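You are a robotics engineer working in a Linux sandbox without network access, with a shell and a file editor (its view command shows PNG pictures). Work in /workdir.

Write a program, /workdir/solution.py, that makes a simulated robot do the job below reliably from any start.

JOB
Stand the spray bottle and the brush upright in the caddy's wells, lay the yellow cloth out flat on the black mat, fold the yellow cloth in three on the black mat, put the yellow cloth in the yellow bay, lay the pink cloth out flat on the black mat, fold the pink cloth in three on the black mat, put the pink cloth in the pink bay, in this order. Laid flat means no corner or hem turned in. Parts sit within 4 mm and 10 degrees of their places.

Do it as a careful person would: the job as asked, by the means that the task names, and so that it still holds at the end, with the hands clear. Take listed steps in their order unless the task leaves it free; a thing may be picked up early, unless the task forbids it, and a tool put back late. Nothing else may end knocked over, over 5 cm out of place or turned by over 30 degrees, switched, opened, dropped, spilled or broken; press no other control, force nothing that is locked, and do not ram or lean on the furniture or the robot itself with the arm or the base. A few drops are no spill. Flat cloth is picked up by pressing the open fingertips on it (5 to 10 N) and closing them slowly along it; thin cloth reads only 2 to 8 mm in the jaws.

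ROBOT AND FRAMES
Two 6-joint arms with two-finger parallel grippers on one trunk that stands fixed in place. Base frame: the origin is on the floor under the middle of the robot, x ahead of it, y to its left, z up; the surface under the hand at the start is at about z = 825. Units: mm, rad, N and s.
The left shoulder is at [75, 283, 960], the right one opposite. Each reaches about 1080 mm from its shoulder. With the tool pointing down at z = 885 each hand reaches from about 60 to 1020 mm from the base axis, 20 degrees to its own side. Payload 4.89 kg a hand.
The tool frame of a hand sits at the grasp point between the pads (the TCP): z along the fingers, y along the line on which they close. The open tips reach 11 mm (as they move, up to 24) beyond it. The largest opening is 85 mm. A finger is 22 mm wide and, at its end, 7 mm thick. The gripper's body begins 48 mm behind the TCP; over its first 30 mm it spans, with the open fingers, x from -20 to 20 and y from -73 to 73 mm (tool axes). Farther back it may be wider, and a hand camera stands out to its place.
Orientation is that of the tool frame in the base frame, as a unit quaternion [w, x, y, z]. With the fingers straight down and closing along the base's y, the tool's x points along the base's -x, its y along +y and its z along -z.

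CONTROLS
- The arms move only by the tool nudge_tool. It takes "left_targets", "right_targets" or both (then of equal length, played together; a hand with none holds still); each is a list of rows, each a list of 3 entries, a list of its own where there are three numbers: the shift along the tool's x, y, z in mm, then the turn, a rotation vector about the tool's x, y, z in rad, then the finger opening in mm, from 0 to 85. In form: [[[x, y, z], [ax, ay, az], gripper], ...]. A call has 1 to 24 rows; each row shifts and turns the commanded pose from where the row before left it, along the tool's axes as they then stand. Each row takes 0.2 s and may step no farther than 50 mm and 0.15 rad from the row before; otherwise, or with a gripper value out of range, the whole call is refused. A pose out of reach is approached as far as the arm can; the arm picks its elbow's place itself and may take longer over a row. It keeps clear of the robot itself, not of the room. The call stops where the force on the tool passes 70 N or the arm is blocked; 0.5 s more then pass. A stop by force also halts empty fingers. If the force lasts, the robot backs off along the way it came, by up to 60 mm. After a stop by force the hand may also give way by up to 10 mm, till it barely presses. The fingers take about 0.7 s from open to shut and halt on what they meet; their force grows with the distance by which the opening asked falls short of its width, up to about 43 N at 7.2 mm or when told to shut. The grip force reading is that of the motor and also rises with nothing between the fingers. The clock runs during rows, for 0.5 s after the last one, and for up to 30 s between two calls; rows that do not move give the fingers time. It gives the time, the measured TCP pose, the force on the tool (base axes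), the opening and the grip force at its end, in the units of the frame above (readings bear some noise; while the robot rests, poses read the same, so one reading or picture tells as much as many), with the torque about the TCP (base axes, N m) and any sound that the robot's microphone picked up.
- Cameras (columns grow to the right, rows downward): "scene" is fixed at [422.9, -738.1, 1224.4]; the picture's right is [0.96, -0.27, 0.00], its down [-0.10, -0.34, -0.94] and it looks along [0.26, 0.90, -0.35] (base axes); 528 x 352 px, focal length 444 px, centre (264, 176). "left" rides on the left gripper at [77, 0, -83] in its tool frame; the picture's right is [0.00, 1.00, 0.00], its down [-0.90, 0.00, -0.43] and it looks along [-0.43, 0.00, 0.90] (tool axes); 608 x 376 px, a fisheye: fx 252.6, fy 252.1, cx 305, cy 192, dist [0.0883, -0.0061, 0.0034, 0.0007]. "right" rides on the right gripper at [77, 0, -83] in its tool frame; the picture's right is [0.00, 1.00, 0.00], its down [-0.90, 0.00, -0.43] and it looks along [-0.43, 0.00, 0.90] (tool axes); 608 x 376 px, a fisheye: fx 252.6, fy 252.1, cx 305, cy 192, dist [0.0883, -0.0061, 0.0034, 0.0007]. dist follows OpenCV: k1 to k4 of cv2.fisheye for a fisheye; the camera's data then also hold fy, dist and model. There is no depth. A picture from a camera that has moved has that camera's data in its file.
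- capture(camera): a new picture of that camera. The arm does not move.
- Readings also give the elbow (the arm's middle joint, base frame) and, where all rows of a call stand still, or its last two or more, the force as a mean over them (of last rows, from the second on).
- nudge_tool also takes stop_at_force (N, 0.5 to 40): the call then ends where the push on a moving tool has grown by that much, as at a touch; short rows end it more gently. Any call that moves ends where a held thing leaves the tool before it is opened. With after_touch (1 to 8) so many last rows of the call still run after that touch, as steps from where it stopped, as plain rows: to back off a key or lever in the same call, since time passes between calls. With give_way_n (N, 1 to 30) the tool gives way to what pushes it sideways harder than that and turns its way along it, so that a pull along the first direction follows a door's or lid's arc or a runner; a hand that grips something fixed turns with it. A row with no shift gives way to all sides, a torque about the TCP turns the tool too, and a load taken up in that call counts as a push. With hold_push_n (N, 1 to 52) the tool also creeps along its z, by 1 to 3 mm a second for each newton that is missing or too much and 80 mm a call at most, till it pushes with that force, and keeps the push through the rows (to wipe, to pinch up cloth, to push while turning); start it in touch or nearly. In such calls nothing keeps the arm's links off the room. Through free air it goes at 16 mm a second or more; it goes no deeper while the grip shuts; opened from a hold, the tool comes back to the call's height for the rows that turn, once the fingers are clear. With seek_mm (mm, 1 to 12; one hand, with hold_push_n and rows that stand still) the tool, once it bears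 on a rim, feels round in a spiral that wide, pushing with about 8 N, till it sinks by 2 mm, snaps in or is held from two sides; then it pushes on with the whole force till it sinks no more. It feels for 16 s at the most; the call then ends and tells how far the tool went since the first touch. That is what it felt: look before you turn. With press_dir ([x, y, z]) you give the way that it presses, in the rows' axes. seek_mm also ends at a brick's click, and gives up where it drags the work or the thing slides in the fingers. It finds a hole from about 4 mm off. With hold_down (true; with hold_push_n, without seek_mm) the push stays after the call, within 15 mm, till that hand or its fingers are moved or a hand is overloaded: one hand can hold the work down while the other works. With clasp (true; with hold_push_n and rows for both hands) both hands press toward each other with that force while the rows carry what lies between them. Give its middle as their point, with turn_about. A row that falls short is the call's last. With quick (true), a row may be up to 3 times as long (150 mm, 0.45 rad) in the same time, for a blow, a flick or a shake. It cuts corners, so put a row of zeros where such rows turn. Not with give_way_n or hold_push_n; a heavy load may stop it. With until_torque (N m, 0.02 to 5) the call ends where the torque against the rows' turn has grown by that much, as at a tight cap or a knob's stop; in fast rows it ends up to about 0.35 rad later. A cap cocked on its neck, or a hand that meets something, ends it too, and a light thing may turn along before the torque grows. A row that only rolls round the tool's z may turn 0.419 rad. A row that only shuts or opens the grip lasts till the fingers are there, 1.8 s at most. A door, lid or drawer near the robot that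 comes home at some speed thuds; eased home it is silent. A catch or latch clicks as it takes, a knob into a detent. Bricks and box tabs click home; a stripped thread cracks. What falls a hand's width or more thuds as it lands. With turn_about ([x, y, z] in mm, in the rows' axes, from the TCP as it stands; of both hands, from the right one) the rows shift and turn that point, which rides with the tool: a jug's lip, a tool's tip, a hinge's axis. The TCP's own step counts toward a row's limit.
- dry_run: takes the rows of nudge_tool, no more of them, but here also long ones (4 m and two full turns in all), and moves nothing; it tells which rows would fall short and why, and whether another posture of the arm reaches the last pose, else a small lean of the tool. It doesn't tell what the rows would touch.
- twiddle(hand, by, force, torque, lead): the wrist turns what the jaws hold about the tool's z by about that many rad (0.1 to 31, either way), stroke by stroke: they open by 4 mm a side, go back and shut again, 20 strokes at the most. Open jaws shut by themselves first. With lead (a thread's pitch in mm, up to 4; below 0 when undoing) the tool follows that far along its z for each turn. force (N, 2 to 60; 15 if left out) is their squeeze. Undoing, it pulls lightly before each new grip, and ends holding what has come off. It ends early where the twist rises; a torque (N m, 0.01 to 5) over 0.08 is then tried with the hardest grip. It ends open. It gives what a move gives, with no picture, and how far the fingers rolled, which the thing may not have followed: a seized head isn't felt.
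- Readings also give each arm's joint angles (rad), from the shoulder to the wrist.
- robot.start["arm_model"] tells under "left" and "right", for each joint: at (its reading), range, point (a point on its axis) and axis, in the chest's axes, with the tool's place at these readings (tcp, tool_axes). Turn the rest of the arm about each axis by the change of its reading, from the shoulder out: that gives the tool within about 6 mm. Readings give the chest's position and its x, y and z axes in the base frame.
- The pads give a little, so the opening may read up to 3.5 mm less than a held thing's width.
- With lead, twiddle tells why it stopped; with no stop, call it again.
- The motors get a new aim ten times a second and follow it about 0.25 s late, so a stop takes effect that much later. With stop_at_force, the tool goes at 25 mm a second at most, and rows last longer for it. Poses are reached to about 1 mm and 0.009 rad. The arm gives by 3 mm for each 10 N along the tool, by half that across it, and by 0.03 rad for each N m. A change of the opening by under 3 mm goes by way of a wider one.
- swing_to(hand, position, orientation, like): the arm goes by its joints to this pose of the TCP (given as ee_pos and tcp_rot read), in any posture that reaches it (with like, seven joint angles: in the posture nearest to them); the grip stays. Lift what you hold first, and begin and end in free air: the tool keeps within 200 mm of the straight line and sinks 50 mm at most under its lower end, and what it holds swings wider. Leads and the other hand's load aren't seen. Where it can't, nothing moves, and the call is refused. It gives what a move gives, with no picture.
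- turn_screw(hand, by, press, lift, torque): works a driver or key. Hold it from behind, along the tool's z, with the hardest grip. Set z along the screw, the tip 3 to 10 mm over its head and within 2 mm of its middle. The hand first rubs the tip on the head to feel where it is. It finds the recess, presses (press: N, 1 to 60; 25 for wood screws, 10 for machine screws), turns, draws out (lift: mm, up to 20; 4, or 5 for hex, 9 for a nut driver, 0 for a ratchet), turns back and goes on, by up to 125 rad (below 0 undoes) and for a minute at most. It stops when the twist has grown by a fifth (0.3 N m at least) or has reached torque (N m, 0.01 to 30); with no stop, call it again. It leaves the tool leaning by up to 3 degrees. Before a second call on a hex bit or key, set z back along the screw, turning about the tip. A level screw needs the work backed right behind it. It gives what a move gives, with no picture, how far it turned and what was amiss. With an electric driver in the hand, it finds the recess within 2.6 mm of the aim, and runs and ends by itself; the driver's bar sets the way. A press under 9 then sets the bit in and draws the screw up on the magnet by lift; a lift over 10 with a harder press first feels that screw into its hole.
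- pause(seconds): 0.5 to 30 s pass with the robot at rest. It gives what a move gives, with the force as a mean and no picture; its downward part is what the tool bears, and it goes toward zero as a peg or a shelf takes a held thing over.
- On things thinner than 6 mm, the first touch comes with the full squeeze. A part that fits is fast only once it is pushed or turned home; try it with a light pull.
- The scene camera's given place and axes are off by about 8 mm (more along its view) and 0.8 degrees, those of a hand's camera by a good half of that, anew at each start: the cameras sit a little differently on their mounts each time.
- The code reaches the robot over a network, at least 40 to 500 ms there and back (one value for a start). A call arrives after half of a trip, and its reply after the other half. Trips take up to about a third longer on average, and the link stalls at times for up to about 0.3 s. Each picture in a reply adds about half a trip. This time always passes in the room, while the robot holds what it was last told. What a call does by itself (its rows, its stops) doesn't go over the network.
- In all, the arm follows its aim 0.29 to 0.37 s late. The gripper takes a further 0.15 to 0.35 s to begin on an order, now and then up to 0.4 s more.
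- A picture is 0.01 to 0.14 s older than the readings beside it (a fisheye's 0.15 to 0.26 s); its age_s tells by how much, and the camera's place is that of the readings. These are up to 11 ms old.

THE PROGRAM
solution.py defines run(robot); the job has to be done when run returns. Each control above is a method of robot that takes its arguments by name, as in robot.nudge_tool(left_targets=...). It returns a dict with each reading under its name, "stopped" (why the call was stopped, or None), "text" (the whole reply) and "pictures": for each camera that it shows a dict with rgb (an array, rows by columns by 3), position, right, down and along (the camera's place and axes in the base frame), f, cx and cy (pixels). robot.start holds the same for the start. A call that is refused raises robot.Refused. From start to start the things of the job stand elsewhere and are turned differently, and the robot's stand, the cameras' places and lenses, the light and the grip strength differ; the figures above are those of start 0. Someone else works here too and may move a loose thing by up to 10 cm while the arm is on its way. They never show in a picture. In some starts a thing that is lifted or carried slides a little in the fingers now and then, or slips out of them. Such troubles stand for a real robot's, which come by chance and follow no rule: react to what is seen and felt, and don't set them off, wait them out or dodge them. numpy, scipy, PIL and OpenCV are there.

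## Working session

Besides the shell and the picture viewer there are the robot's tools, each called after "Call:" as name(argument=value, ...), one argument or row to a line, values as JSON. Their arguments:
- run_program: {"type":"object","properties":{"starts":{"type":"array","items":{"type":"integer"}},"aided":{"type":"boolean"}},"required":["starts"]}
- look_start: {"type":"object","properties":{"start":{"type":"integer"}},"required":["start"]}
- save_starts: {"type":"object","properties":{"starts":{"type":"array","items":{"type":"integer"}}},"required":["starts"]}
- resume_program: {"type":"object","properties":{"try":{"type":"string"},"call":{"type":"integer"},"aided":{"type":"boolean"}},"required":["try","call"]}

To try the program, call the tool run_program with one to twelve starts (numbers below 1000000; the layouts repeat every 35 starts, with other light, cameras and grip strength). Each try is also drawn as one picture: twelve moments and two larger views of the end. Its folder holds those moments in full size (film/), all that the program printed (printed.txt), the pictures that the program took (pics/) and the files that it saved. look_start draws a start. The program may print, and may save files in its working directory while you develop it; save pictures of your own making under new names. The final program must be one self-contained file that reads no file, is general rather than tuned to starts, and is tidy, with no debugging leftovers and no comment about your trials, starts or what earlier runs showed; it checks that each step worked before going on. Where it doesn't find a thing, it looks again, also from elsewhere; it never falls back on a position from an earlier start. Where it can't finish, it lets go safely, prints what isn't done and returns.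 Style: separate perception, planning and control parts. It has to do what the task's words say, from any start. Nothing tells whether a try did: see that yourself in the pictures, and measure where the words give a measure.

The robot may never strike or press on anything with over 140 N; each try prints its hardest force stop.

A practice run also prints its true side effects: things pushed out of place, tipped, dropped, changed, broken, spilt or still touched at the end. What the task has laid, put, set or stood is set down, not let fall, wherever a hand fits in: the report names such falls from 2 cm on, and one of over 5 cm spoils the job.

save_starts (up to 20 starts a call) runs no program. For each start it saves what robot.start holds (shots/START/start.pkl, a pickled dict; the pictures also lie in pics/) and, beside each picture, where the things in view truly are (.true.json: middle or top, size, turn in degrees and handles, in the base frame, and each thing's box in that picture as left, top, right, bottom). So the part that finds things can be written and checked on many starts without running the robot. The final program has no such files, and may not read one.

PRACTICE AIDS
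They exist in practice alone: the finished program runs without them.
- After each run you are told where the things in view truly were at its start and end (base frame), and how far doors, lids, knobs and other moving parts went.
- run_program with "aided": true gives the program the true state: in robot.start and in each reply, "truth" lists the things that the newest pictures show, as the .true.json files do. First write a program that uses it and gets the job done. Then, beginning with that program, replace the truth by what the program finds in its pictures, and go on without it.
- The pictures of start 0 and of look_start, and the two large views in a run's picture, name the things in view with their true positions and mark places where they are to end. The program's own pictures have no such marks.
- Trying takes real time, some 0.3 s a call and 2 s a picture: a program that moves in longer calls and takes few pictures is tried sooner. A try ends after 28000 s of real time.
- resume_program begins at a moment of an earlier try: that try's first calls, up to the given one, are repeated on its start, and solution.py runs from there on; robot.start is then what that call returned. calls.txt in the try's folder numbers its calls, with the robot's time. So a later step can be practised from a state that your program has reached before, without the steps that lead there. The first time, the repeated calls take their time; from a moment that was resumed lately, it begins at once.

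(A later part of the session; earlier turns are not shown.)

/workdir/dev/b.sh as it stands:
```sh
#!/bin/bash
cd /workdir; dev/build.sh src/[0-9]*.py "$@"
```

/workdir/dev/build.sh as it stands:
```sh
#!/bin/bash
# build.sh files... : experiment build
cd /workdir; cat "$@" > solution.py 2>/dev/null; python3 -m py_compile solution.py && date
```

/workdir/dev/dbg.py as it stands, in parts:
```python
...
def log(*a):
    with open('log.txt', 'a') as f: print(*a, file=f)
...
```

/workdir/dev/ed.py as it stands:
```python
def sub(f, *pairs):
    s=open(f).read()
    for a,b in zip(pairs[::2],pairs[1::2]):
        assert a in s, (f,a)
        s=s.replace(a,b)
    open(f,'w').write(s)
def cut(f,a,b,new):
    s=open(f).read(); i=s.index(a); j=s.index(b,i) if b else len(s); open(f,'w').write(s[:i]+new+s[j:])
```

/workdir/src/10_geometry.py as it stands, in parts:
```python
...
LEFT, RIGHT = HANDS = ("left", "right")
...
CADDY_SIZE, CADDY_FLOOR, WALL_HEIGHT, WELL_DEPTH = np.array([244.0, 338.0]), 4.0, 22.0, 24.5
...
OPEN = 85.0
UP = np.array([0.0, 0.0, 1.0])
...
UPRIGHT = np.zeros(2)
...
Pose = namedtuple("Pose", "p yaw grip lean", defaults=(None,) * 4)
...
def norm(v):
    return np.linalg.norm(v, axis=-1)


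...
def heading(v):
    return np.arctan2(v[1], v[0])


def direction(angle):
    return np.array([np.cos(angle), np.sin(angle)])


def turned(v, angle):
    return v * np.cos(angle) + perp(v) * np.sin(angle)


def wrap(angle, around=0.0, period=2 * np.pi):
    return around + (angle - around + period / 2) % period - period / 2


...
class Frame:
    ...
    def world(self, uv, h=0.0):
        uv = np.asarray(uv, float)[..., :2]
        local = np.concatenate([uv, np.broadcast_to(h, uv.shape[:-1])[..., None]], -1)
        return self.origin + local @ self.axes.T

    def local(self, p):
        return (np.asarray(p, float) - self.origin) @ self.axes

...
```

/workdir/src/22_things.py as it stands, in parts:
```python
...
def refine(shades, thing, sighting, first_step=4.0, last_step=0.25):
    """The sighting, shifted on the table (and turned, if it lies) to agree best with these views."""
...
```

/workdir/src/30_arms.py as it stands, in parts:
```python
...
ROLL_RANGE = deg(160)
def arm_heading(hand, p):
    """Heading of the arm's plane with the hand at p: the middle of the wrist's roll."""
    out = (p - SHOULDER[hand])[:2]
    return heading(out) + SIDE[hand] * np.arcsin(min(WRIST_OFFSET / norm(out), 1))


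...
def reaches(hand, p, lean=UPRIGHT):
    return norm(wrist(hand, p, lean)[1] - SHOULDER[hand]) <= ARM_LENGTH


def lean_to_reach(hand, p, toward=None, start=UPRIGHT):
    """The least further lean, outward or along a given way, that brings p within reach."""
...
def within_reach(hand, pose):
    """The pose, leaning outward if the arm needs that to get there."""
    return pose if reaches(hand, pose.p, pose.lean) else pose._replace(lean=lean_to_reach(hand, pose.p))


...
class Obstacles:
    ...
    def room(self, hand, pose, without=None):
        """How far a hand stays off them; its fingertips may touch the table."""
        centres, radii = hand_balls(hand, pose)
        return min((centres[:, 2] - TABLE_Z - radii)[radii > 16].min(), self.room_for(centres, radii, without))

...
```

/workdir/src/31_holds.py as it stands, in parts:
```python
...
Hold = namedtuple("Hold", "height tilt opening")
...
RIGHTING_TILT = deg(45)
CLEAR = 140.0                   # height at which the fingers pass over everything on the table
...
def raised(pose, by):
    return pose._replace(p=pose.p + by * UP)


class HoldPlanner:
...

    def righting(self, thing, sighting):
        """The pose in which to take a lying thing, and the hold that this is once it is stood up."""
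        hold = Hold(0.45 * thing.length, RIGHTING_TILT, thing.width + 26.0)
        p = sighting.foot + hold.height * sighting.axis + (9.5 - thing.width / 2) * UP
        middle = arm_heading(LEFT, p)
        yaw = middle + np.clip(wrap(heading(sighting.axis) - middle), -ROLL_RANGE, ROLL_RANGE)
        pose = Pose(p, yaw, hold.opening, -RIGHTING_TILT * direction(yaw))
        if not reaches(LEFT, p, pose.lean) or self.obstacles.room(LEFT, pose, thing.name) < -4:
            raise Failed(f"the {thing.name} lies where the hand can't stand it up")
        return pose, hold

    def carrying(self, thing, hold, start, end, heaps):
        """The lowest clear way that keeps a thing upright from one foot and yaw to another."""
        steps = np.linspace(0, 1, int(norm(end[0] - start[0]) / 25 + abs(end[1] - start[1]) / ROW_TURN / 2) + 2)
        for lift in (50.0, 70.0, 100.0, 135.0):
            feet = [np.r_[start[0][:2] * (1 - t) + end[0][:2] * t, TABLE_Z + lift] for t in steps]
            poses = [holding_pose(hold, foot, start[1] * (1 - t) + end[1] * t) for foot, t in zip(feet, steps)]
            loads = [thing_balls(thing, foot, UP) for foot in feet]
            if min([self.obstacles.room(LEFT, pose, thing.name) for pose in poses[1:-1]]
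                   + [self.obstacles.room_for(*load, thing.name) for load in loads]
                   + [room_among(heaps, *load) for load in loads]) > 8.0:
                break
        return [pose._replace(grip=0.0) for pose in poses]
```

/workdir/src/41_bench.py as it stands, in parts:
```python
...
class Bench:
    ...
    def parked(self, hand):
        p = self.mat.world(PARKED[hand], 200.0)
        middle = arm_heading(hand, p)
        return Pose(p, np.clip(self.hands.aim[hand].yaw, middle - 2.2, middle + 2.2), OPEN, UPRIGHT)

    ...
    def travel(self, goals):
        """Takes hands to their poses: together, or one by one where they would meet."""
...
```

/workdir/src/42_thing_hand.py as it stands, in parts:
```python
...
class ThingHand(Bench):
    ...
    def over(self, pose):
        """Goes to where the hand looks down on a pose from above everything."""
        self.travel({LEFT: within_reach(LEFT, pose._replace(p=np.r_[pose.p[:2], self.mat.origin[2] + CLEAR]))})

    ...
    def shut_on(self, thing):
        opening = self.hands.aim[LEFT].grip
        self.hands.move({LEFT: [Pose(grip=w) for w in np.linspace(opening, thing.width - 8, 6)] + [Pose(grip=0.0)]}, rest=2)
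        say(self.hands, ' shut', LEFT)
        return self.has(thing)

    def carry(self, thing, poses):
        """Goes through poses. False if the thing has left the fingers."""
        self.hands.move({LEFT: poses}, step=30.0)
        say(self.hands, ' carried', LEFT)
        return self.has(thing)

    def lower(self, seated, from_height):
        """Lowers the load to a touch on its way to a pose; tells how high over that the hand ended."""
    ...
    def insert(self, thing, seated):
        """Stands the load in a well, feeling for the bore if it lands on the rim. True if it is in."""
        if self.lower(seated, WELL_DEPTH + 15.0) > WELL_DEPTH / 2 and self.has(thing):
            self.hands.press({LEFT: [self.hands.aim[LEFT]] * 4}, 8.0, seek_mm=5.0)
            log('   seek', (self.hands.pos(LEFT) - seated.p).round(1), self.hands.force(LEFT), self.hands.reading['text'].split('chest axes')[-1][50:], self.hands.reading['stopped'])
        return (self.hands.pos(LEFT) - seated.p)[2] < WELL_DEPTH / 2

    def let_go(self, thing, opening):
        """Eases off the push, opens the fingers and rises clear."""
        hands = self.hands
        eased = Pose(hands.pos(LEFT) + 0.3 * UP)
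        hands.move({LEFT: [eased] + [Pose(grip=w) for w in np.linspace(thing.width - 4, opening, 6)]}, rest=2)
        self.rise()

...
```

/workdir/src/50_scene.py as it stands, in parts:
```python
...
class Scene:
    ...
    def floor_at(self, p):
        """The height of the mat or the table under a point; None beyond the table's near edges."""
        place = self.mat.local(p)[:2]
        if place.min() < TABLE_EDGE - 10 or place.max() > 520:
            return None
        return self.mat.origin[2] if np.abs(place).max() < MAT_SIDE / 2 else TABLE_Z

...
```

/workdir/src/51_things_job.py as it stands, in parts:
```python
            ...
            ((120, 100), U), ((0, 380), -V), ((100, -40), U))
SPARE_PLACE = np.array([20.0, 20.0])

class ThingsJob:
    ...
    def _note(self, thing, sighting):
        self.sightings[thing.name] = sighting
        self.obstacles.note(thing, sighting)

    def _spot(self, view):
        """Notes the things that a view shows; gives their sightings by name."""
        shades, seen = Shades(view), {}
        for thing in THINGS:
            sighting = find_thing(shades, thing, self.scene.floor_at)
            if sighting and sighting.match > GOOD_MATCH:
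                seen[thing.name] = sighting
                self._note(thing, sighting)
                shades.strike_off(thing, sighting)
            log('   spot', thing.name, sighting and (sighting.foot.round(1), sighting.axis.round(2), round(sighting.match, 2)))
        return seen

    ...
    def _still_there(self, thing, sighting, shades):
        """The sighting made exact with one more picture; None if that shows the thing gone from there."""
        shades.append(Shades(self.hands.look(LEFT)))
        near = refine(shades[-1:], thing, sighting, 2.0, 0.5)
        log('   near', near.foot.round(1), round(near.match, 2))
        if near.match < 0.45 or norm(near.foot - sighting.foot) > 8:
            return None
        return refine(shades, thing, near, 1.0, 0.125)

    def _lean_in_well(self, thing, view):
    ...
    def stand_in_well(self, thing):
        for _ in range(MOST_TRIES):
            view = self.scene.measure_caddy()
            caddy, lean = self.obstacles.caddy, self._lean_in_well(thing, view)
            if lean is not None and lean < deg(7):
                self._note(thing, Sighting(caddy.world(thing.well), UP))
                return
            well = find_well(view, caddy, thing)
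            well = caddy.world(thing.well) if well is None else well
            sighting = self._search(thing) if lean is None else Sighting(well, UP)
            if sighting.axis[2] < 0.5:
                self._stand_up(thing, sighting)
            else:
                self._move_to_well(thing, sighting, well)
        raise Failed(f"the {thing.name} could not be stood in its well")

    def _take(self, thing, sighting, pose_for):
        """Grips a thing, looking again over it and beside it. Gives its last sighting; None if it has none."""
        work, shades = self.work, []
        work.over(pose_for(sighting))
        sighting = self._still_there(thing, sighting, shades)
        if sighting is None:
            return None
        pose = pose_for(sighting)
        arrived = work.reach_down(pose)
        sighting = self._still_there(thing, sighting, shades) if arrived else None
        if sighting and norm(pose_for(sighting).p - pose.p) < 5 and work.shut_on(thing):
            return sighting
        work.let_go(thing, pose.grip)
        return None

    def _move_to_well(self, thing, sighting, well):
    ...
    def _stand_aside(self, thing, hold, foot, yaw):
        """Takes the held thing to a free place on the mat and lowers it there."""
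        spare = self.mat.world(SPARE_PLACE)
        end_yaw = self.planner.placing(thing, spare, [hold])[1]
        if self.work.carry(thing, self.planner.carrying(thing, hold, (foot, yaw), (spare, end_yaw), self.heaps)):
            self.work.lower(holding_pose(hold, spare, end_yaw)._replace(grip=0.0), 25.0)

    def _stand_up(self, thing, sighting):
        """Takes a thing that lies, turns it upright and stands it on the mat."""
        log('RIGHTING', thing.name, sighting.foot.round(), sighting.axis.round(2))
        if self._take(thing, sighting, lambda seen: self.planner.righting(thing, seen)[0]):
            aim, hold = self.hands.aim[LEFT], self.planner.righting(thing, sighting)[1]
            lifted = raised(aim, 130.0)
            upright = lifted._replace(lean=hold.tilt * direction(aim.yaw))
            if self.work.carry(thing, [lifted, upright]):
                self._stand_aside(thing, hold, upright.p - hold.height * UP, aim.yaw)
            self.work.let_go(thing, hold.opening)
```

```bash
cd /workdir && python3 - <<'E'
import sys; sys.path.insert(0,'/workdir/dev')
from ed import *
S='/workdir/src/'
cut(S+'31_holds.py','    def righting(','    def carrying(','''    def across(self, thing, sighting, tilt):
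        """The pose in which to take a lying thing, with the fingers tilted toward its foot."""
        p = sighting.foot + 0.45 * thing.length * sighting.axis + (2 + 11 * np.sin(tilt) - thing.width / 2) * UP
        middle = arm_heading(LEFT, p)
        off = wrap(heading(sighting.axis) - middle, 0.0, 2 * np.pi if tilt else np.pi)
        yaw = middle + np.clip(off, -ROLL_RANGE, ROLL_RANGE)
        lean = -tilt * direction(yaw) if tilt else lean_to_reach(LEFT, p, direction(yaw))
        return Pose(p, yaw, thing.width + 26.0, lean)

    def can_right(self, thing, sighting):
        """Whether a lying thing can be taken so that a quarter turn of the wrist stands it up."""
        pose = self.across(thing, sighting, RIGHTING_TILT)
        return reaches(LEFT, raised(pose, 130.0).p, pose.lean) and self.obstacles.room(LEFT, pose, thing.name) > -2

''')
cut(S+'51_things_job.py','    def _stand_up(',None,'''    def _stand_up(self, thing, sighting):
        """Takes a thing that lies, turns it upright and stands it on the mat."""
        log('RIGHTING', thing.name, sighting.foot.round(), sighting.axis.round(2))
        if self._take(thing, sighting, lambda seen: self.planner.across(thing, seen, RIGHTING_TILT)):
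            lifted = raised(self.hands.aim[LEFT], 130.0)
            hold = Hold(0.45 * thing.length, RIGHTING_TILT, thing.width + 26.0)
            if self.work.carry(thing, [lifted, lifted._replace(lean=-lifted.lean)]):
                self._stand_aside(thing, hold, lifted.p, lifted.yaw)
            self.work.let_go(thing, hold.opening)

    def _lay_handy(self, thing, sighting):
        """Takes a thing that lies awkwardly and lays it on the mat, across the arm's way."""
        log('HANDY', thing.name, sighting.foot.round(), sighting.axis.round(2))
        if self._take(thing, sighting, lambda seen: self.planner.across(thing, seen, 0.0)):
            aim, spare = self.hands.aim[LEFT], self.mat.world(SPARE_PLACE, 2.0)
            yaw = arm_heading(LEFT, spare) + np.copysign(np.pi / 2, aim.yaw - arm_heading(LEFT, aim.p))
            laid = Pose(spare, yaw, 0.0, turned(aim.lean, yaw - aim.yaw))
            if self.work.carry(thing, [raised(aim, CLEAR), raised(laid, CLEAR)]):
                self.work.lower(laid, 20.0)
            self.work.let_go(thing, thing.width + 26.0)
''')
sub(S+'51_things_job.py','''            if sighting.axis[2] < 0.5:
                self._stand_up(thing, sighting)
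            else:
                self._move_to_well(thing, sighting, well)
''','''            if sighting.axis[2] > 0.5:
                self._move_to_well(thing, sighting, well)
            elif self.planner.can_right(thing, sighting):
                self._stand_up(thing, sighting)
            else:
                self._lay_handy(thing, sighting)
''','''        sighting = self._still_there(thing, sighting, shades) if arrived else None
        if sighting and norm(pose_for(sighting).p - pose.p) < 5 and work.shut_on(thing):
''','''        sighting = self._still_there(thing, sighting, shades) or sighting
        if arrived and norm(pose_for(sighting).p - pose.p) < 5 and work.shut_on(thing):
''','''        if near.match < 0.45 or norm(near.foot - sighting.foot) > 8:
            return None
        return refine(shades, thing, near, 1.0, 0.125)
''','''        if near.match < 0.5:
            return None
        return refine(shades, thing, near, 1.0, 0.125) if norm(near.foot - sighting.foot) < 4 else near
''','''        pose = pose_for(sighting)
        arrived''','''        self._note(thing, sighting)
        pose = pose_for(sighting)
        arrived''')
sub(S+'42_thing_hand.py','''        self.travel({LEFT: within_reach(LEFT, pose._replace(p=np.r_[pose.p[:2], self.mat.origin[2] + CLEAR]))})''',
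'''        above = Pose(np.r_[pose.p[:2], self.mat.origin[2] + CLEAR], pose.yaw, OPEN, UPRIGHT)
        self.travel({LEFT: within_reach(LEFT, above)})''')
sub(S+'50_scene.py','''        """The height of the mat or the table under a point; None beyond the table's near edges."""
''','''        """The height of the table, the mat or the caddy's floor under a point; None off the table."""
''','''        return self.mat.origin[2] if np''','''        if (np.abs(self.obstacles.caddy.local(p)[:2]) < CADDY_SIZE / 2).all():
            return self.obstacles.caddy.origin[2]
        return self.mat.origin[2] if np''')
E
dev/b.sh dev/{dbg,e11}.py;  export OMP_NUM_THREADS=1 OPENBLAS_NUM_THREADS=1; printf '%s\n' "28 0" "18 9" | xargs -P2 -L1 python3 dev/fake.py 2>&1 | tail -20; grep -h 'PICK\|RIGHTING\|DROP\|HANDY\|near' /tmp/f{28,18}/log.txt
```

```text
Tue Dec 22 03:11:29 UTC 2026
['18', '9'] calls 62 t 175 [array([ -59.4, -143.9,    0. ]), array([  59.7, -143.5,    0. ])] ['!! REACH left [144.  36.  84.] 810', '!! GAP -6 t 89.40000000000002', '!! GAP -16 t 93.10000000000002']
['28', '0'] calls 74 t 193 [array([-258.1,  -31.1,   15. ]), array([-432.1,  218.5,   -4. ])] ['!! HIT left spray bottle -6 [90. 21.  2.]', '!! HIT left spray bottle -9 [90. 21.  2.]', '!! HIT left spray bottle -12 [90. 21.  2.]', '!! HIT left spray bottle -24 [90. 21.  2.]']
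PICK spray bottle [708.9 247.3 825. ] [-20.  80.  80.]
   near [708.9 246.8 825. ] 0.9
   near [709. 247. 825.] 0.93
DROPPED spray bottle
HANDY spray bottle [641.   7. 844.] [ 0.97 -0.24  0.  ]
   near [641.1   8.4 844. ] 0.9
   near [640.8   8.2 844. ] 0.95
HANDY spray bottle [641.   7. 844.] [ 0.97 -0.24  0.  ]
   near [641.1   8.4 844. ] 0.9
   near [640.8   8.2 844. ] 0.95
HANDY spray bottle [641.   7. 844.] [ 0.97 -0.24  0.  ]
   near [641.1   8.4 844. ] 0.9
   near [640.8   8.2 844. ] 0.95
HANDY spray bottle [641.   7. 844.] [ 0.97 -0.24  0.  ]
   near [641.1   8.4 844. ] 0.9
   near [640.8   8.2 844. ] 0.95
HANDY spray bottle [641.   7. 844.] [ 0.97 -0.24  0.  ]
   near [641.1   8.4 844. ] 0.9
   near [640.8   8.2 844. ] 0.95
HANDY spray bottle [641.   7. 844.] [ 0.97 -0.24  0.  ]
   near [641.1   8.4 844. ] 0.9
   near [640.8   8.2 844. ] 0.95
PICK spray bottle [658.5 217.2 825. ] [  0. -40. -40.]
   near [658.5 217.2 825. ] 0.89
   near [658.7 217.4 825. ] 0.96
PICK brush [689.2 164.1 825. ] [-30.  80. 100.]
   near [689.7 162.1 825. ] 0.89
   near [689.8 162.8 825. ] 0.97
DROPPED brush
RIGHTING brush [554. -43. 834.] [0.65 0.76 0.  ]
   near [549.6 -48.5 834.5] 0.62
   near [548.8 -48.7 834.5] 0.71
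RIGHTING brush [577.  37. 834.] [ 0.24 -0.97  0.  ]
   near [577.2  37.2 834.5] 0.75
   near [576.8  37.5 834.5] 0.88
PICK brush [576.8  39.  827. ] [-30. 100. 100.]
   near [576.8  37.  827. ] 0.83
   near [576.6  37.5 827. ] 0.93
```

```bash
cd /workdir && python3 - <<'E'
import sys; sys.path.insert(0,'/workdir/dev')
from ed import *
S='/workdir/src/'
sub(S+'51_things_job.py','''        log('RIGHTING', thing.name, sighting.foot.round(), sighting.axis.round(2))
''','''        log('RIGHTING', thing.name, sighting.foot.round(), sighting.axis.round(2))
        self.work.travel({RIGHT: self.work.parked(RIGHT)._replace(p=self.mat.world(FAR_ASIDE, 200.0))})
''','SPARE_PLACE = np.array([20.0, 20.0])','SPARE_PLACE, FAR_ASIDE = (20.0, 20.0), (240.0, -420.0)')
E
dev/b.sh dev/{dbg,e11}.py
```

```text
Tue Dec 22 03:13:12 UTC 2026
```

Call:
run_program(
  starts=[1000,1001,1002,1003,1004,1005,1008,1012,1026,1027,1033,1021],
  aided=true,
)

```text
start 1000: the program ran to its end; ended at 119 s after 43 calls; force stops 0; side effects: none; picture: runs/016_start1000/film.png
truly, at the start (base frame, mm): screen spray bottle middle [643.0, 214.0, 882.0], turned 96.0 degrees; dusting brush middle [715.0, 351.0, 867.0], turned -59.0 degrees; yellow cloth middle [748.0, 250.0, 841.0]; black mat top [541.0, 42.0, 827.0], turned -135.0 degrees; yellow bay top [749.0, -92.0, 829.0], turned -45.0 degrees; pink cloth middle [902.0, 101.0, 843.0]; pink bay top [834.0, -177.0, 829.0], turned -45.0 degrees; folded blue t-shirt middle [572.0, 528.0, 771.0], turned -44.0 degrees; folded blue t-shirt middle [567.0, 528.0, 750.0], turned -46.0 degrees; cleaning caddy middle [774.0, -152.0, 841.0], turned -45.0 degrees
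truly, at the end (base frame, mm): screen spray bottle middle [629.0, -213.0, 886.0], turned 75.0 degrees; dusting brush middle [714.0, -297.0, 871.0], turned -59.0 degrees; yellow cloth middle [748.0, 250.0, 841.0]; black mat top [541.0, 42.0, 827.0], turned -135.0 degrees; yellow bay top [749.0, -92.0, 829.0], turned -45.0 degrees; pink cloth middle [902.0, 101.0, 843.0]; pink bay top [834.0, -177.0, 829.0], turned -45.0 degrees; cleaning caddy middle [774.0, -152.0, 841.0], turned -45.0 degrees; folded blue t-shirt middle [572.0, 528.0, 771.0], turned -44.0 degrees; folded blue t-shirt middle [567.0, 528.0, 750.0], turned -46.0 degrees; mains cord plug middle [1122.0, -290.0, 832.0], turned -135.0 degrees
truly, parts that move: screw box lid turns from 0 (shut) to 185 (open) degrees: 125.6 at the start, 125.6 to 125.6 on the way, 125.6 at the end

start 1001: the program ran to its end; ended at 249 s after 84 calls; force stops 0; side effects: none; picture: runs/016_start1001/film.png
truly, at the start (base frame, mm): screen spray bottle middle [599.0, 268.0, 882.0], turned 152.0 degrees; dusting brush middle [669.0, 325.0, 867.0], turned -26.0 degrees; yellow cloth middle [748.0, 250.0, 841.0]; black mat top [541.0, 42.0, 827.0], turned -135.0 degrees; yellow bay top [749.0, -93.0, 829.0], turned -45.0 degrees; pink cloth middle [930.0, 106.0, 842.0]; pink bay top [834.0, -177.0, 829.0], turned -45.0 degrees; folded blue t-shirt middle [572.0, 528.0, 771.0], turned -44.0 degrees; folded blue t-shirt middle [567.0, 528.0, 750.0], turned -46.0 degrees; cleaning caddy middle [774.0, -152.0, 841.0], turned -45.0 degrees
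truly, at the end (base frame, mm): screen spray bottle middle [629.0, -207.0, 886.0], turned 154.0 degrees; dusting brush middle [669.0, 325.0, 867.0], turned -26.0 degrees; yellow cloth middle [748.0, 250.0, 841.0]; black mat top [541.0, 42.0, 827.0], turned -135.0 degrees; yellow bay top [749.0, -89.0, 829.0], turned -46.0 degrees; pink cloth middle [930.0, 106.0, 842.0]; pink bay top [833.0, -175.0, 829.0], turned -46.0 degrees; folded blue t-shirt middle [572.0, 528.0, 771.0], turned -44.0 degrees; folded blue t-shirt middle [567.0, 528.0, 750.0], turned -46.0 degrees

start 1002: the program ran to its end; ended at 233 s after 80 calls; force stops 0; side effects: none; picture: runs/016_start1002/film.png
truly, at the start (base frame, mm): screen spray bottle middle [611.0, 269.0, 882.0], turned -62.0 degrees; dusting brush middle [632.0, 208.0, 867.0], turned -41.0 degrees; yellow cloth middle [748.0, 250.0, 841.0]; black mat top [541.0, 42.0, 827.0], turned -135.0 degrees; yellow bay top [749.0, -93.0, 829.0], turned -45.0 degrees; pink cloth middle [924.0, 105.0, 843.0]; pink bay top [834.0, -177.0, 829.0], turned -45.0 degrees; cleaning caddy middle [774.0, -152.0, 841.0], turned -45.0 degrees; folded blue t-shirt middle [572.0, 528.0, 771.0], turned -44.0 degrees; folded blue t-shirt middle [567.0, 528.0, 750.0], turned -46.0 degrees
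truly, at the end (base frame, mm): screen spray bottle middle [628.0, -209.0, 886.0], turned 25.0 degrees; dusting brush middle [712.0, -294.0, 871.0], turned -44.0 degrees; yellow cloth middle [748.0, 250.0, 841.0]; black mat top [541.0, 42.0, 827.0], turned -135.0 degrees; yellow bay top [748.0, -91.0, 829.0], turned -46.0 degrees; pink cloth middle [924.0, 105.0, 843.0]; pink bay top [832.0, -176.0, 829.0], turned -46.0 degrees; cleaning caddy middle [773.0, -150.0, 841.0], turned -46.0 degrees; folded blue t-shirt middle [572.0, 528.0, 771.0], turned -44.0 degrees; folded blue t-shirt middle [567.0, 528.0, 750.0], turned -46.0 degrees; mains cord plug middle [1122.0, -291.0, 832.0], turned -135.0 degrees
truly, parts that move: screw box lid turns from 0 (shut) to 185 (open) degrees: 125.6 at the start, 125.6 to 125.6 on the way, 125.6 at the end

start 1003: the program ran to its end; ended at 255 s after 84 calls; force stops 0; side effects: none; picture: runs/016_start1003/film.png
truly, at the start (base frame, mm): screen spray bottle middle [723.0, 162.0, 882.0], turned -130.0 degrees; dusting brush middle [646.0, 318.0, 867.0], turned -58.0 degrees; yellow cloth middle [748.0, 250.0, 841.0]; black mat top [541.0, 42.0, 827.0], turned -135.0 degrees; yellow bay top [749.0, -93.0, 829.0], turned -45.0 degrees; pink cloth middle [947.0, 136.0, 841.0]; pink bay top [834.0, -177.0, 829.0], turned -45.0 degrees; cleaning caddy middle [774.0, -152.0, 841.0], turned -45.0 degrees
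truly, at the end (base frame, mm): screen spray bottle middle [630.0, -212.0, 886.0], turned -71.0 degrees; dusting brush middle [646.0, 318.0, 867.0], turned -58.0 degrees; yellow cloth middle [748.0, 250.0, 841.0]; black mat top [541.0, 42.0, 827.0], turned -135.0 degrees; yellow bay top [749.0, -93.0, 829.0], turned -45.0 degrees; pink cloth middle [947.0, 136.0, 841.0]; pink bay top [834.0, -177.0, 829.0], turned -45.0 degrees; folded blue t-shirt middle [572.0, 528.0, 771.0], turned -44.0 degrees; folded blue t-shirt middle [567.0, 528.0, 750.0], turned -46.0 degrees

start 1004: the program ran to its end; ended at 306 s after 105 calls; force stops 0; side effects: none; picture: runs/016_start1004/film.png
truly, at the start (base frame, mm): screen spray bottle middle [868.0, 408.0, 882.0], turned 179.0 degrees; dusting brush middle [669.0, 341.0, 867.0], turned -82.0 degrees; yellow cloth middle [784.0, 286.0, 841.0]; black mat top [576.0, 77.0, 827.0], turned -135.0 degrees; yellow bay top [784.0, -57.0, 829.0], turned -45.0 degrees; pink cloth middle [952.0, 160.0, 844.0]; pink bay top [869.0, -142.0, 829.0], turned -45.0 degrees; cleaning caddy middle [810.0, -117.0, 841.0], turned -45.0 degrees
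truly, at the end (base frame, mm): screen spray bottle middle [660.0, -170.0, 886.0], turned 125.0 degrees; dusting brush middle [669.0, 341.0, 867.0], turned -82.0 degrees; yellow cloth middle [784.0, 286.0, 841.0]; black mat top [576.0, 77.0, 827.0], turned -135.0 degrees; yellow bay top [782.0, -53.0, 829.0], turned -46.0 degrees; pink cloth middle [952.0, 160.0, 844.0]; pink bay top [865.0, -140.0, 829.0], turned -46.0 degrees; folded blue t-shirt middle [607.0, 563.0, 771.0], turned -44.0 degrees; folded blue t-shirt middle [602.0, 564.0, 750.0], turned -46.0 degrees

start 1005: the program ran to its end; ended at 134 s after 47 calls; force stops 0; side effects: none; picture: runs/016_start1005/film.png
truly, at the start (base frame, mm): screen spray bottle middle [623.0, 241.0, 882.0], turned -90.0 degrees; dusting brush middle [682.0, 365.0, 867.0], turned -42.0 degrees; yellow cloth middle [748.0, 250.0, 841.0]; black mat top [541.0, 42.0, 827.0], turned -135.0 degrees; yellow bay top [749.0, -92.0, 829.0], turned -45.0 degrees; pink cloth middle [973.0, 127.0, 844.0]; pink bay top [834.0, -177.0, 829.0], turned -45.0 degrees; cleaning caddy middle [774.0, -152.0, 841.0], turned -45.0 degrees; folded blue t-shirt middle [572.0, 528.0, 771.0], turned -44.0 degrees; folded blue t-shirt middle [567.0, 528.0, 750.0], turned -46.0 degrees
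truly, at the end (base frame, mm): screen spray bottle middle [629.0, -213.0, 886.0], turned -90.0 degrees; dusting brush middle [714.0, -297.0, 871.0], turned -42.0 degrees; yellow cloth middle [748.0, 250.0, 841.0]; black mat top [541.0, 42.0, 827.0], turned -135.0 degrees; yellow bay top [749.0, -92.0, 829.0], turned -45.0 degrees; pink cloth middle [973.0, 127.0, 844.0]; pink bay top [834.0, -177.0, 829.0], turned -45.0 degrees; cleaning caddy middle [774.0, -152.0, 841.0], turned -45.0 degrees; folded blue t-shirt middle [572.0, 528.0, 771.0], turned -44.0 degrees; folded blue t-shirt middle [567.0, 528.0, 750.0], turned -46.0 degrees; mains cord plug middle [1122.0, -290.0, 832.0], turned -135.0 degrees
truly, parts that move: screw box lid turns from 0 (shut) to 185 (open) degrees: 125.6 at the start, 125.6 to 125.6 on the way, 125.6 at the end

start 1008: the program ran to its end; ended at 205 s after 70 calls; force stops 0; side effects: none; picture: runs/016_start1008/film.png
truly, at the start (base frame, mm): screen spray bottle middle [709.0, 247.0, 882.0], turned -106.0 degrees; dusting brush middle [694.0, 308.0, 867.0], turned -52.0 degrees; yellow cloth middle [819.0, 250.0, 841.0]; black mat top [612.0, 42.0, 827.0], turned -135.0 degrees; yellow bay top [820.0, -93.0, 829.0], turned -45.0 degrees; pink cloth middle [979.0, 136.0, 841.0]; pink bay top [904.0, -177.0, 829.0], turned -45.0 degrees; folded blue t-shirt middle [643.0, 528.0, 771.0], turned -44.0 degrees; folded blue t-shirt middle [638.0, 528.0, 750.0], turned -46.0 degrees; cleaning caddy middle [845.0, -152.0, 841.0], turned -45.0 degrees
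truly, at the end (base frame, mm): screen spray bottle middle [698.0, -203.0, 886.0], turned -107.0 degrees; dusting brush middle [781.0, -290.0, 871.0], turned 89.0 degrees; yellow cloth middle [819.0, 250.0, 841.0]; black mat top [612.0, 42.0, 827.0], turned -135.0 degrees; yellow bay top [820.0, -87.0, 829.0], turned -46.0 degrees; pink cloth middle [979.0, 136.0, 841.0]; pink bay top [903.0, -173.0, 829.0], turned -46.0 degrees; cleaning caddy middle [844.0, -147.0, 841.0], turned -46.0 degrees; mains cord plug middle [1193.0, -291.0, 832.0], turned -135.0 degrees
truly, parts that move: screw box lid turns from 0 (shut) to 185 (open) degrees: 125.6 at the start, 125.6 to 125.6 on the way, 125.6 at the end

start 1012: the program ran to its end; ended at 148 s after 56 calls; force stops 0; side effects: none; picture: runs/016_start1012/film.png
truly, at the start (base frame, mm): screen spray bottle middle [648.0, 244.0, 882.0], turned -32.0 degrees; dusting brush middle [669.0, 198.0, 867.0], turned -30.0 degrees; yellow cloth middle [748.0, 250.0, 841.0]; black mat top [541.0, 42.0, 827.0], turned -135.0 degrees; yellow bay top [749.0, -93.0, 829.0], turned -45.0 degrees; pink cloth middle [931.0, 114.0, 842.0]; pink bay top [834.0, -177.0, 829.0], turned -45.0 degrees; cleaning caddy middle [774.0, -152.0, 841.0], turned -45.0 degrees; folded blue t-shirt middle [572.0, 528.0, 771.0], turned -44.0 degrees; folded blue t-shirt middle [567.0, 528.0, 750.0], turned -46.0 degrees
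truly, at the end (base frame, mm): screen spray bottle middle [629.0, -213.0, 886.0], turned -22.0 degrees; dusting brush middle [714.0, -297.0, 871.0], turned -48.0 degrees; yellow cloth middle [748.0, 250.0, 841.0]; black mat top [541.0, 42.0, 827.0], turned -135.0 degrees; yellow bay top [749.0, -93.0, 829.0], turned -45.0 degrees; pink cloth middle [931.0, 114.0, 842.0]; pink bay top [834.0, -178.0, 829.0], turned -45.0 degrees; cleaning caddy middle [774.0, -152.0, 841.0], turned -45.0 degrees; folded blue t-shirt middle [572.0, 528.0, 771.0], turned -44.0 degrees; mains cord plug middle [1122.0, -291.0, 832.0], turned -135.0 degrees
truly, parts that move: screw box lid turns from 0 (shut) to 185 (open) degrees: 125.6 at the start, 125.6 to 125.6 on the way, 125.6 at the end

start 1026: the program ran to its end; ended at 129 s after 46 calls; force stops 0; side effects: none; picture: runs/016_start1026/film.png
truly, at the start (base frame, mm): screen spray bottle middle [637.0, 266.0, 882.0], turned 76.0 degrees; dusting brush middle [776.0, 317.0, 867.0], turned -39.0 degrees; yellow cloth middle [784.0, 215.0, 841.0]; black mat top [576.0, 6.0, 827.0], turned -135.0 degrees; yellow bay top [784.0, -128.0, 829.0], turned -45.0 degrees; pink cloth middle [978.0, 82.0, 842.0]; pink bay top [869.0, -213.0, 829.0], turned -45.0 degrees; folded blue t-shirt middle [607.0, 492.0, 771.0], turned -44.0 degrees; folded blue t-shirt middle [603.0, 493.0, 750.0], turned -46.0 degrees; cleaning caddy middle [810.0, -187.0, 841.0], turned -45.0 degrees
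truly, at the end (base frame, mm): screen spray bottle middle [665.0, -247.0, 886.0], turned 79.0 degrees; dusting brush middle [749.0, -333.0, 871.0], turned -39.0 degrees; yellow cloth middle [784.0, 215.0, 841.0]; black mat top [576.0, 6.0, 827.0], turned -135.0 degrees; yellow bay top [784.0, -128.0, 829.0], turned -45.0 degrees; pink cloth middle [978.0, 82.0, 842.0]; pink bay top [869.0, -213.0, 829.0], turned -45.0 degrees; cleaning caddy middle [810.0, -187.0, 841.0], turned -45.0 degrees; folded blue t-shirt middle [607.0, 492.0, 771.0], turned -44.0 degrees; folded blue t-shirt middle [603.0, 493.0, 750.0], turned -46.0 degrees; mains cord plug middle [1158.0, -326.0, 832.0], turned -135.0 degrees
truly, parts that move: screw box lid turns from 0 (shut) to 185 (open) degrees: 125.6 at the start, 125.6 to 125.6 on the way, 125.6 at the end

start 1027: the program ran to its end; ended at 140 s after 50 calls; force stops 0; side effects: none; picture: runs/016_start1027/film.png
truly, at the start (base frame, mm): screen spray bottle middle [668.0, 297.0, 882.0], turned -61.0 degrees; dusting brush middle [678.0, 365.0, 867.0], turned -37.0 degrees; yellow cloth middle [784.0, 285.0, 841.0]; black mat top [576.0, 77.0, 827.0], turned -135.0 degrees; yellow bay top [784.0, -57.0, 829.0], turned -45.0 degrees; pink cloth middle [970.0, 125.0, 843.0]; pink bay top [869.0, -142.0, 829.0], turned -45.0 degrees; folded blue t-shirt middle [607.0, 563.0, 771.0], turned -44.0 degrees; folded blue t-shirt middle [603.0, 564.0, 750.0], turned -46.0 degrees; cleaning caddy middle [810.0, -117.0, 841.0], turned -45.0 degrees
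truly, at the end (base frame, mm): screen spray bottle middle [665.0, -179.0, 886.0], turned -131.0 degrees; dusting brush middle [750.0, -263.0, 871.0], turned -47.0 degrees; yellow cloth middle [784.0, 285.0, 841.0]; black mat top [576.0, 77.0, 827.0], turned -135.0 degrees; yellow bay top [784.0, -58.0, 829.0], turned -45.0 degrees; pink cloth middle [970.0, 125.0, 843.0]; pink bay top [869.0, -143.0, 829.0], turned -45.0 degrees; cleaning caddy middle [810.0, -118.0, 841.0], turned -45.0 degrees; folded blue t-shirt middle [607.0, 563.0, 771.0], turned -44.0 degrees; folded blue t-shirt middle [603.0, 564.0, 750.0], turned -46.0 degrees; mains cord plug middle [1158.0, -255.0, 832.0], turned -135.0 degrees
truly, parts that move: screw box lid turns from 0 (shut) to 185 (open) degrees: 125.6 at the start, 125.6 to 125.6 on the way, 125.6 at the end

start 1033: the program ran to its end; ended at 141 s after 47 calls; force stops 0; side effects: none; picture: runs/016_start1033/film.png
truly, at the start (base frame, mm): screen spray bottle middle [659.0, 217.0, 882.0], turned -166.0 degrees; dusting brush middle [690.0, 163.0, 867.0], turned -33.0 degrees; yellow cloth middle [748.0, 250.0, 841.0]; black mat top [541.0, 42.0, 827.0], turned -135.0 degrees; yellow bay top [749.0, -92.0, 829.0], turned -45.0 degrees; pink cloth middle [951.0, 135.0, 842.0]; pink bay top [834.0, -177.0, 829.0], turned -45.0 degrees; cleaning caddy middle [774.0, -152.0, 841.0], turned -45.0 degrees; folded blue t-shirt middle [572.0, 528.0, 771.0], turned -44.0 degrees; folded blue t-shirt middle [567.0, 528.0, 750.0], turned -46.0 degrees
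truly, at the end (base frame, mm): screen spray bottle middle [627.0, -218.0, 886.0], turned -162.0 degrees; dusting brush middle [714.0, -301.0, 871.0], turned -32.0 degrees; yellow cloth middle [748.0, 250.0, 841.0]; black mat top [541.0, 42.0, 827.0], turned -135.0 degrees; yellow bay top [745.0, -96.0, 829.0], turned -44.0 degrees; pink cloth middle [951.0, 135.0, 842.0]; pink bay top [832.0, -180.0, 829.0], turned -44.0 degrees; cleaning caddy middle [772.0, -155.0, 841.0], turned -44.0 degrees; folded blue t-shirt middle [572.0, 528.0, 771.0], turned -44.0 degrees; folded blue t-shirt middle [567.0, 528.0, 750.0], turned -46.0 degrees; mains cord plug middle [1122.0, -290.0, 832.0], turned -135.0 degrees
truly, parts that move: screw box lid turns from 0 (shut) to 185 (open) degrees: 125.6 at the start, 125.6 to 125.6 on the way, 125.6 at the end

start 1021: the program ran to its end; ended at 125 s after 45 calls; force stops 0; side effects: none; picture: runs/016_start1021/film.png
truly, at the start (base frame, mm): screen spray bottle middle [649.0, 225.0, 882.0], turned -46.0 degrees; dusting brush middle [602.0, 289.0, 867.0], turned -69.0 degrees; yellow cloth middle [748.0, 250.0, 841.0]; black mat top [541.0, 42.0, 827.0], turned -135.0 degrees; yellow bay top [749.0, -93.0, 829.0], turned -45.0 degrees; pink cloth middle [923.0, 137.0, 842.0]; pink bay top [834.0, -177.0, 829.0], turned -45.0 degrees; folded blue t-shirt middle [572.0, 528.0, 771.0], turned -44.0 degrees; cleaning caddy middle [774.0, -152.0, 841.0], turned -45.0 degrees; folded blue t-shirt middle [567.0, 528.0, 750.0], turned -46.0 degrees
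truly, at the end (base frame, mm): screen spray bottle middle [629.0, -213.0, 886.0], turned -86.0 degrees; dusting brush middle [714.0, -297.0, 871.0], turned -69.0 degrees; yellow cloth middle [748.0, 250.0, 841.0]; black mat top [541.0, 42.0, 827.0], turned -135.0 degrees; yellow bay top [749.0, -93.0, 829.0], turned -45.0 degrees; pink cloth middle [923.0, 137.0, 842.0]; pink bay top [834.0, -178.0, 829.0], turned -45.0 degrees; cleaning caddy middle [774.0, -152.0, 841.0], turned -45.0 degrees; folded blue t-shirt middle [572.0, 528.0, 771.0], turned -44.0 degrees; folded blue t-shirt middle [567.0, 528.0, 750.0], turned -46.0 degrees; mains cord plug middle [1122.0, -291.0, 832.0], turned -135.0 degrees
truly, parts that move: screw box lid turns from 0 (shut) to 185 (open) degrees: 125.6 at the start, 125.6 to 125.6 on the way, 125.6 at the end
```

```bash
cd /workdir && ls && ls runs | tail -15 && cat dev/logs.sh && wc -l src/*.py dev/*.py
```

```text
__pycache__
dev
old
pics
runs
shots
solution.py
src
start0
015_start42
015_start7
015_start77
016_start1000
016_start1001
016_start1002
016_start1003
016_start1004
016_start1005
016_start1008
016_start1012
016_start1021
016_start1026
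016_start1027
016_start1033
#!/bin/bash
for d in $(ls -d runs/$1_start* | sort -t t -k3 -n); do echo -n "== ${d#*start}: "; grep -v 'CAL\|^cal\|lvl\|^view\| shut\|SLIDE\| trailed' $d/log.txt | sed 's/wall [0-9]*//; s/^\( [a-z]* [0-9]*\) *t [0-9.]*/\1/; s/array//g; s/np.float64//g; s/\.\([] ,]\)/\1/g; s/  */ /g; s/\[ /[/g' | cut -c1-${2:-80} | tr '\n' ';'; echo; done
   111 src/10_geometry.py
   169 src/20_camera.py
   168 src/21_cloth.py
   180 src/22_things.py
   107 src/30_arms.py
    87 src/31_holds.py
   189 src/32_grips.py
   111 src/40_control.py
    60 src/41_bench.py
    61 src/42_thing_hand.py
   188 src/43_cloth_hands.py
    64 src/50_scene.py
   156 src/51_things_job.py
   213 src/52_cloth_job.py
    37 dev/cam.py
    56 dev/dbg.py
    33 dev/e1.py
    16 dev/e10.py
    21 dev/e11.py
    17 dev/e2.py
    38 dev/e3.py
    51 dev/e4.py
    53 dev/e5.py
    19 dev/e6.py
    28 dev/e7.py
    51 dev/e8.py
   135 dev/e9.py
     8 dev/ed.py
    90 dev/fake.py
    66 dev/lib0.py
    84 dev/lib1.py
    14 dev/load.py
    12 dev/mont.py
    15 dev/pinchstat.py
    16 dev/summ.py
     9 dev/summ2.py
    12 dev/t1.py
     4 dev/t2.py
    12 dev/t3.py
    12 dev/tops.py
    37 dev/x1.py
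    61 dev/x2.py
    31 dev/x3.py
   124 dev/x4.py
    11 dev/x5.py
  3037 total
```

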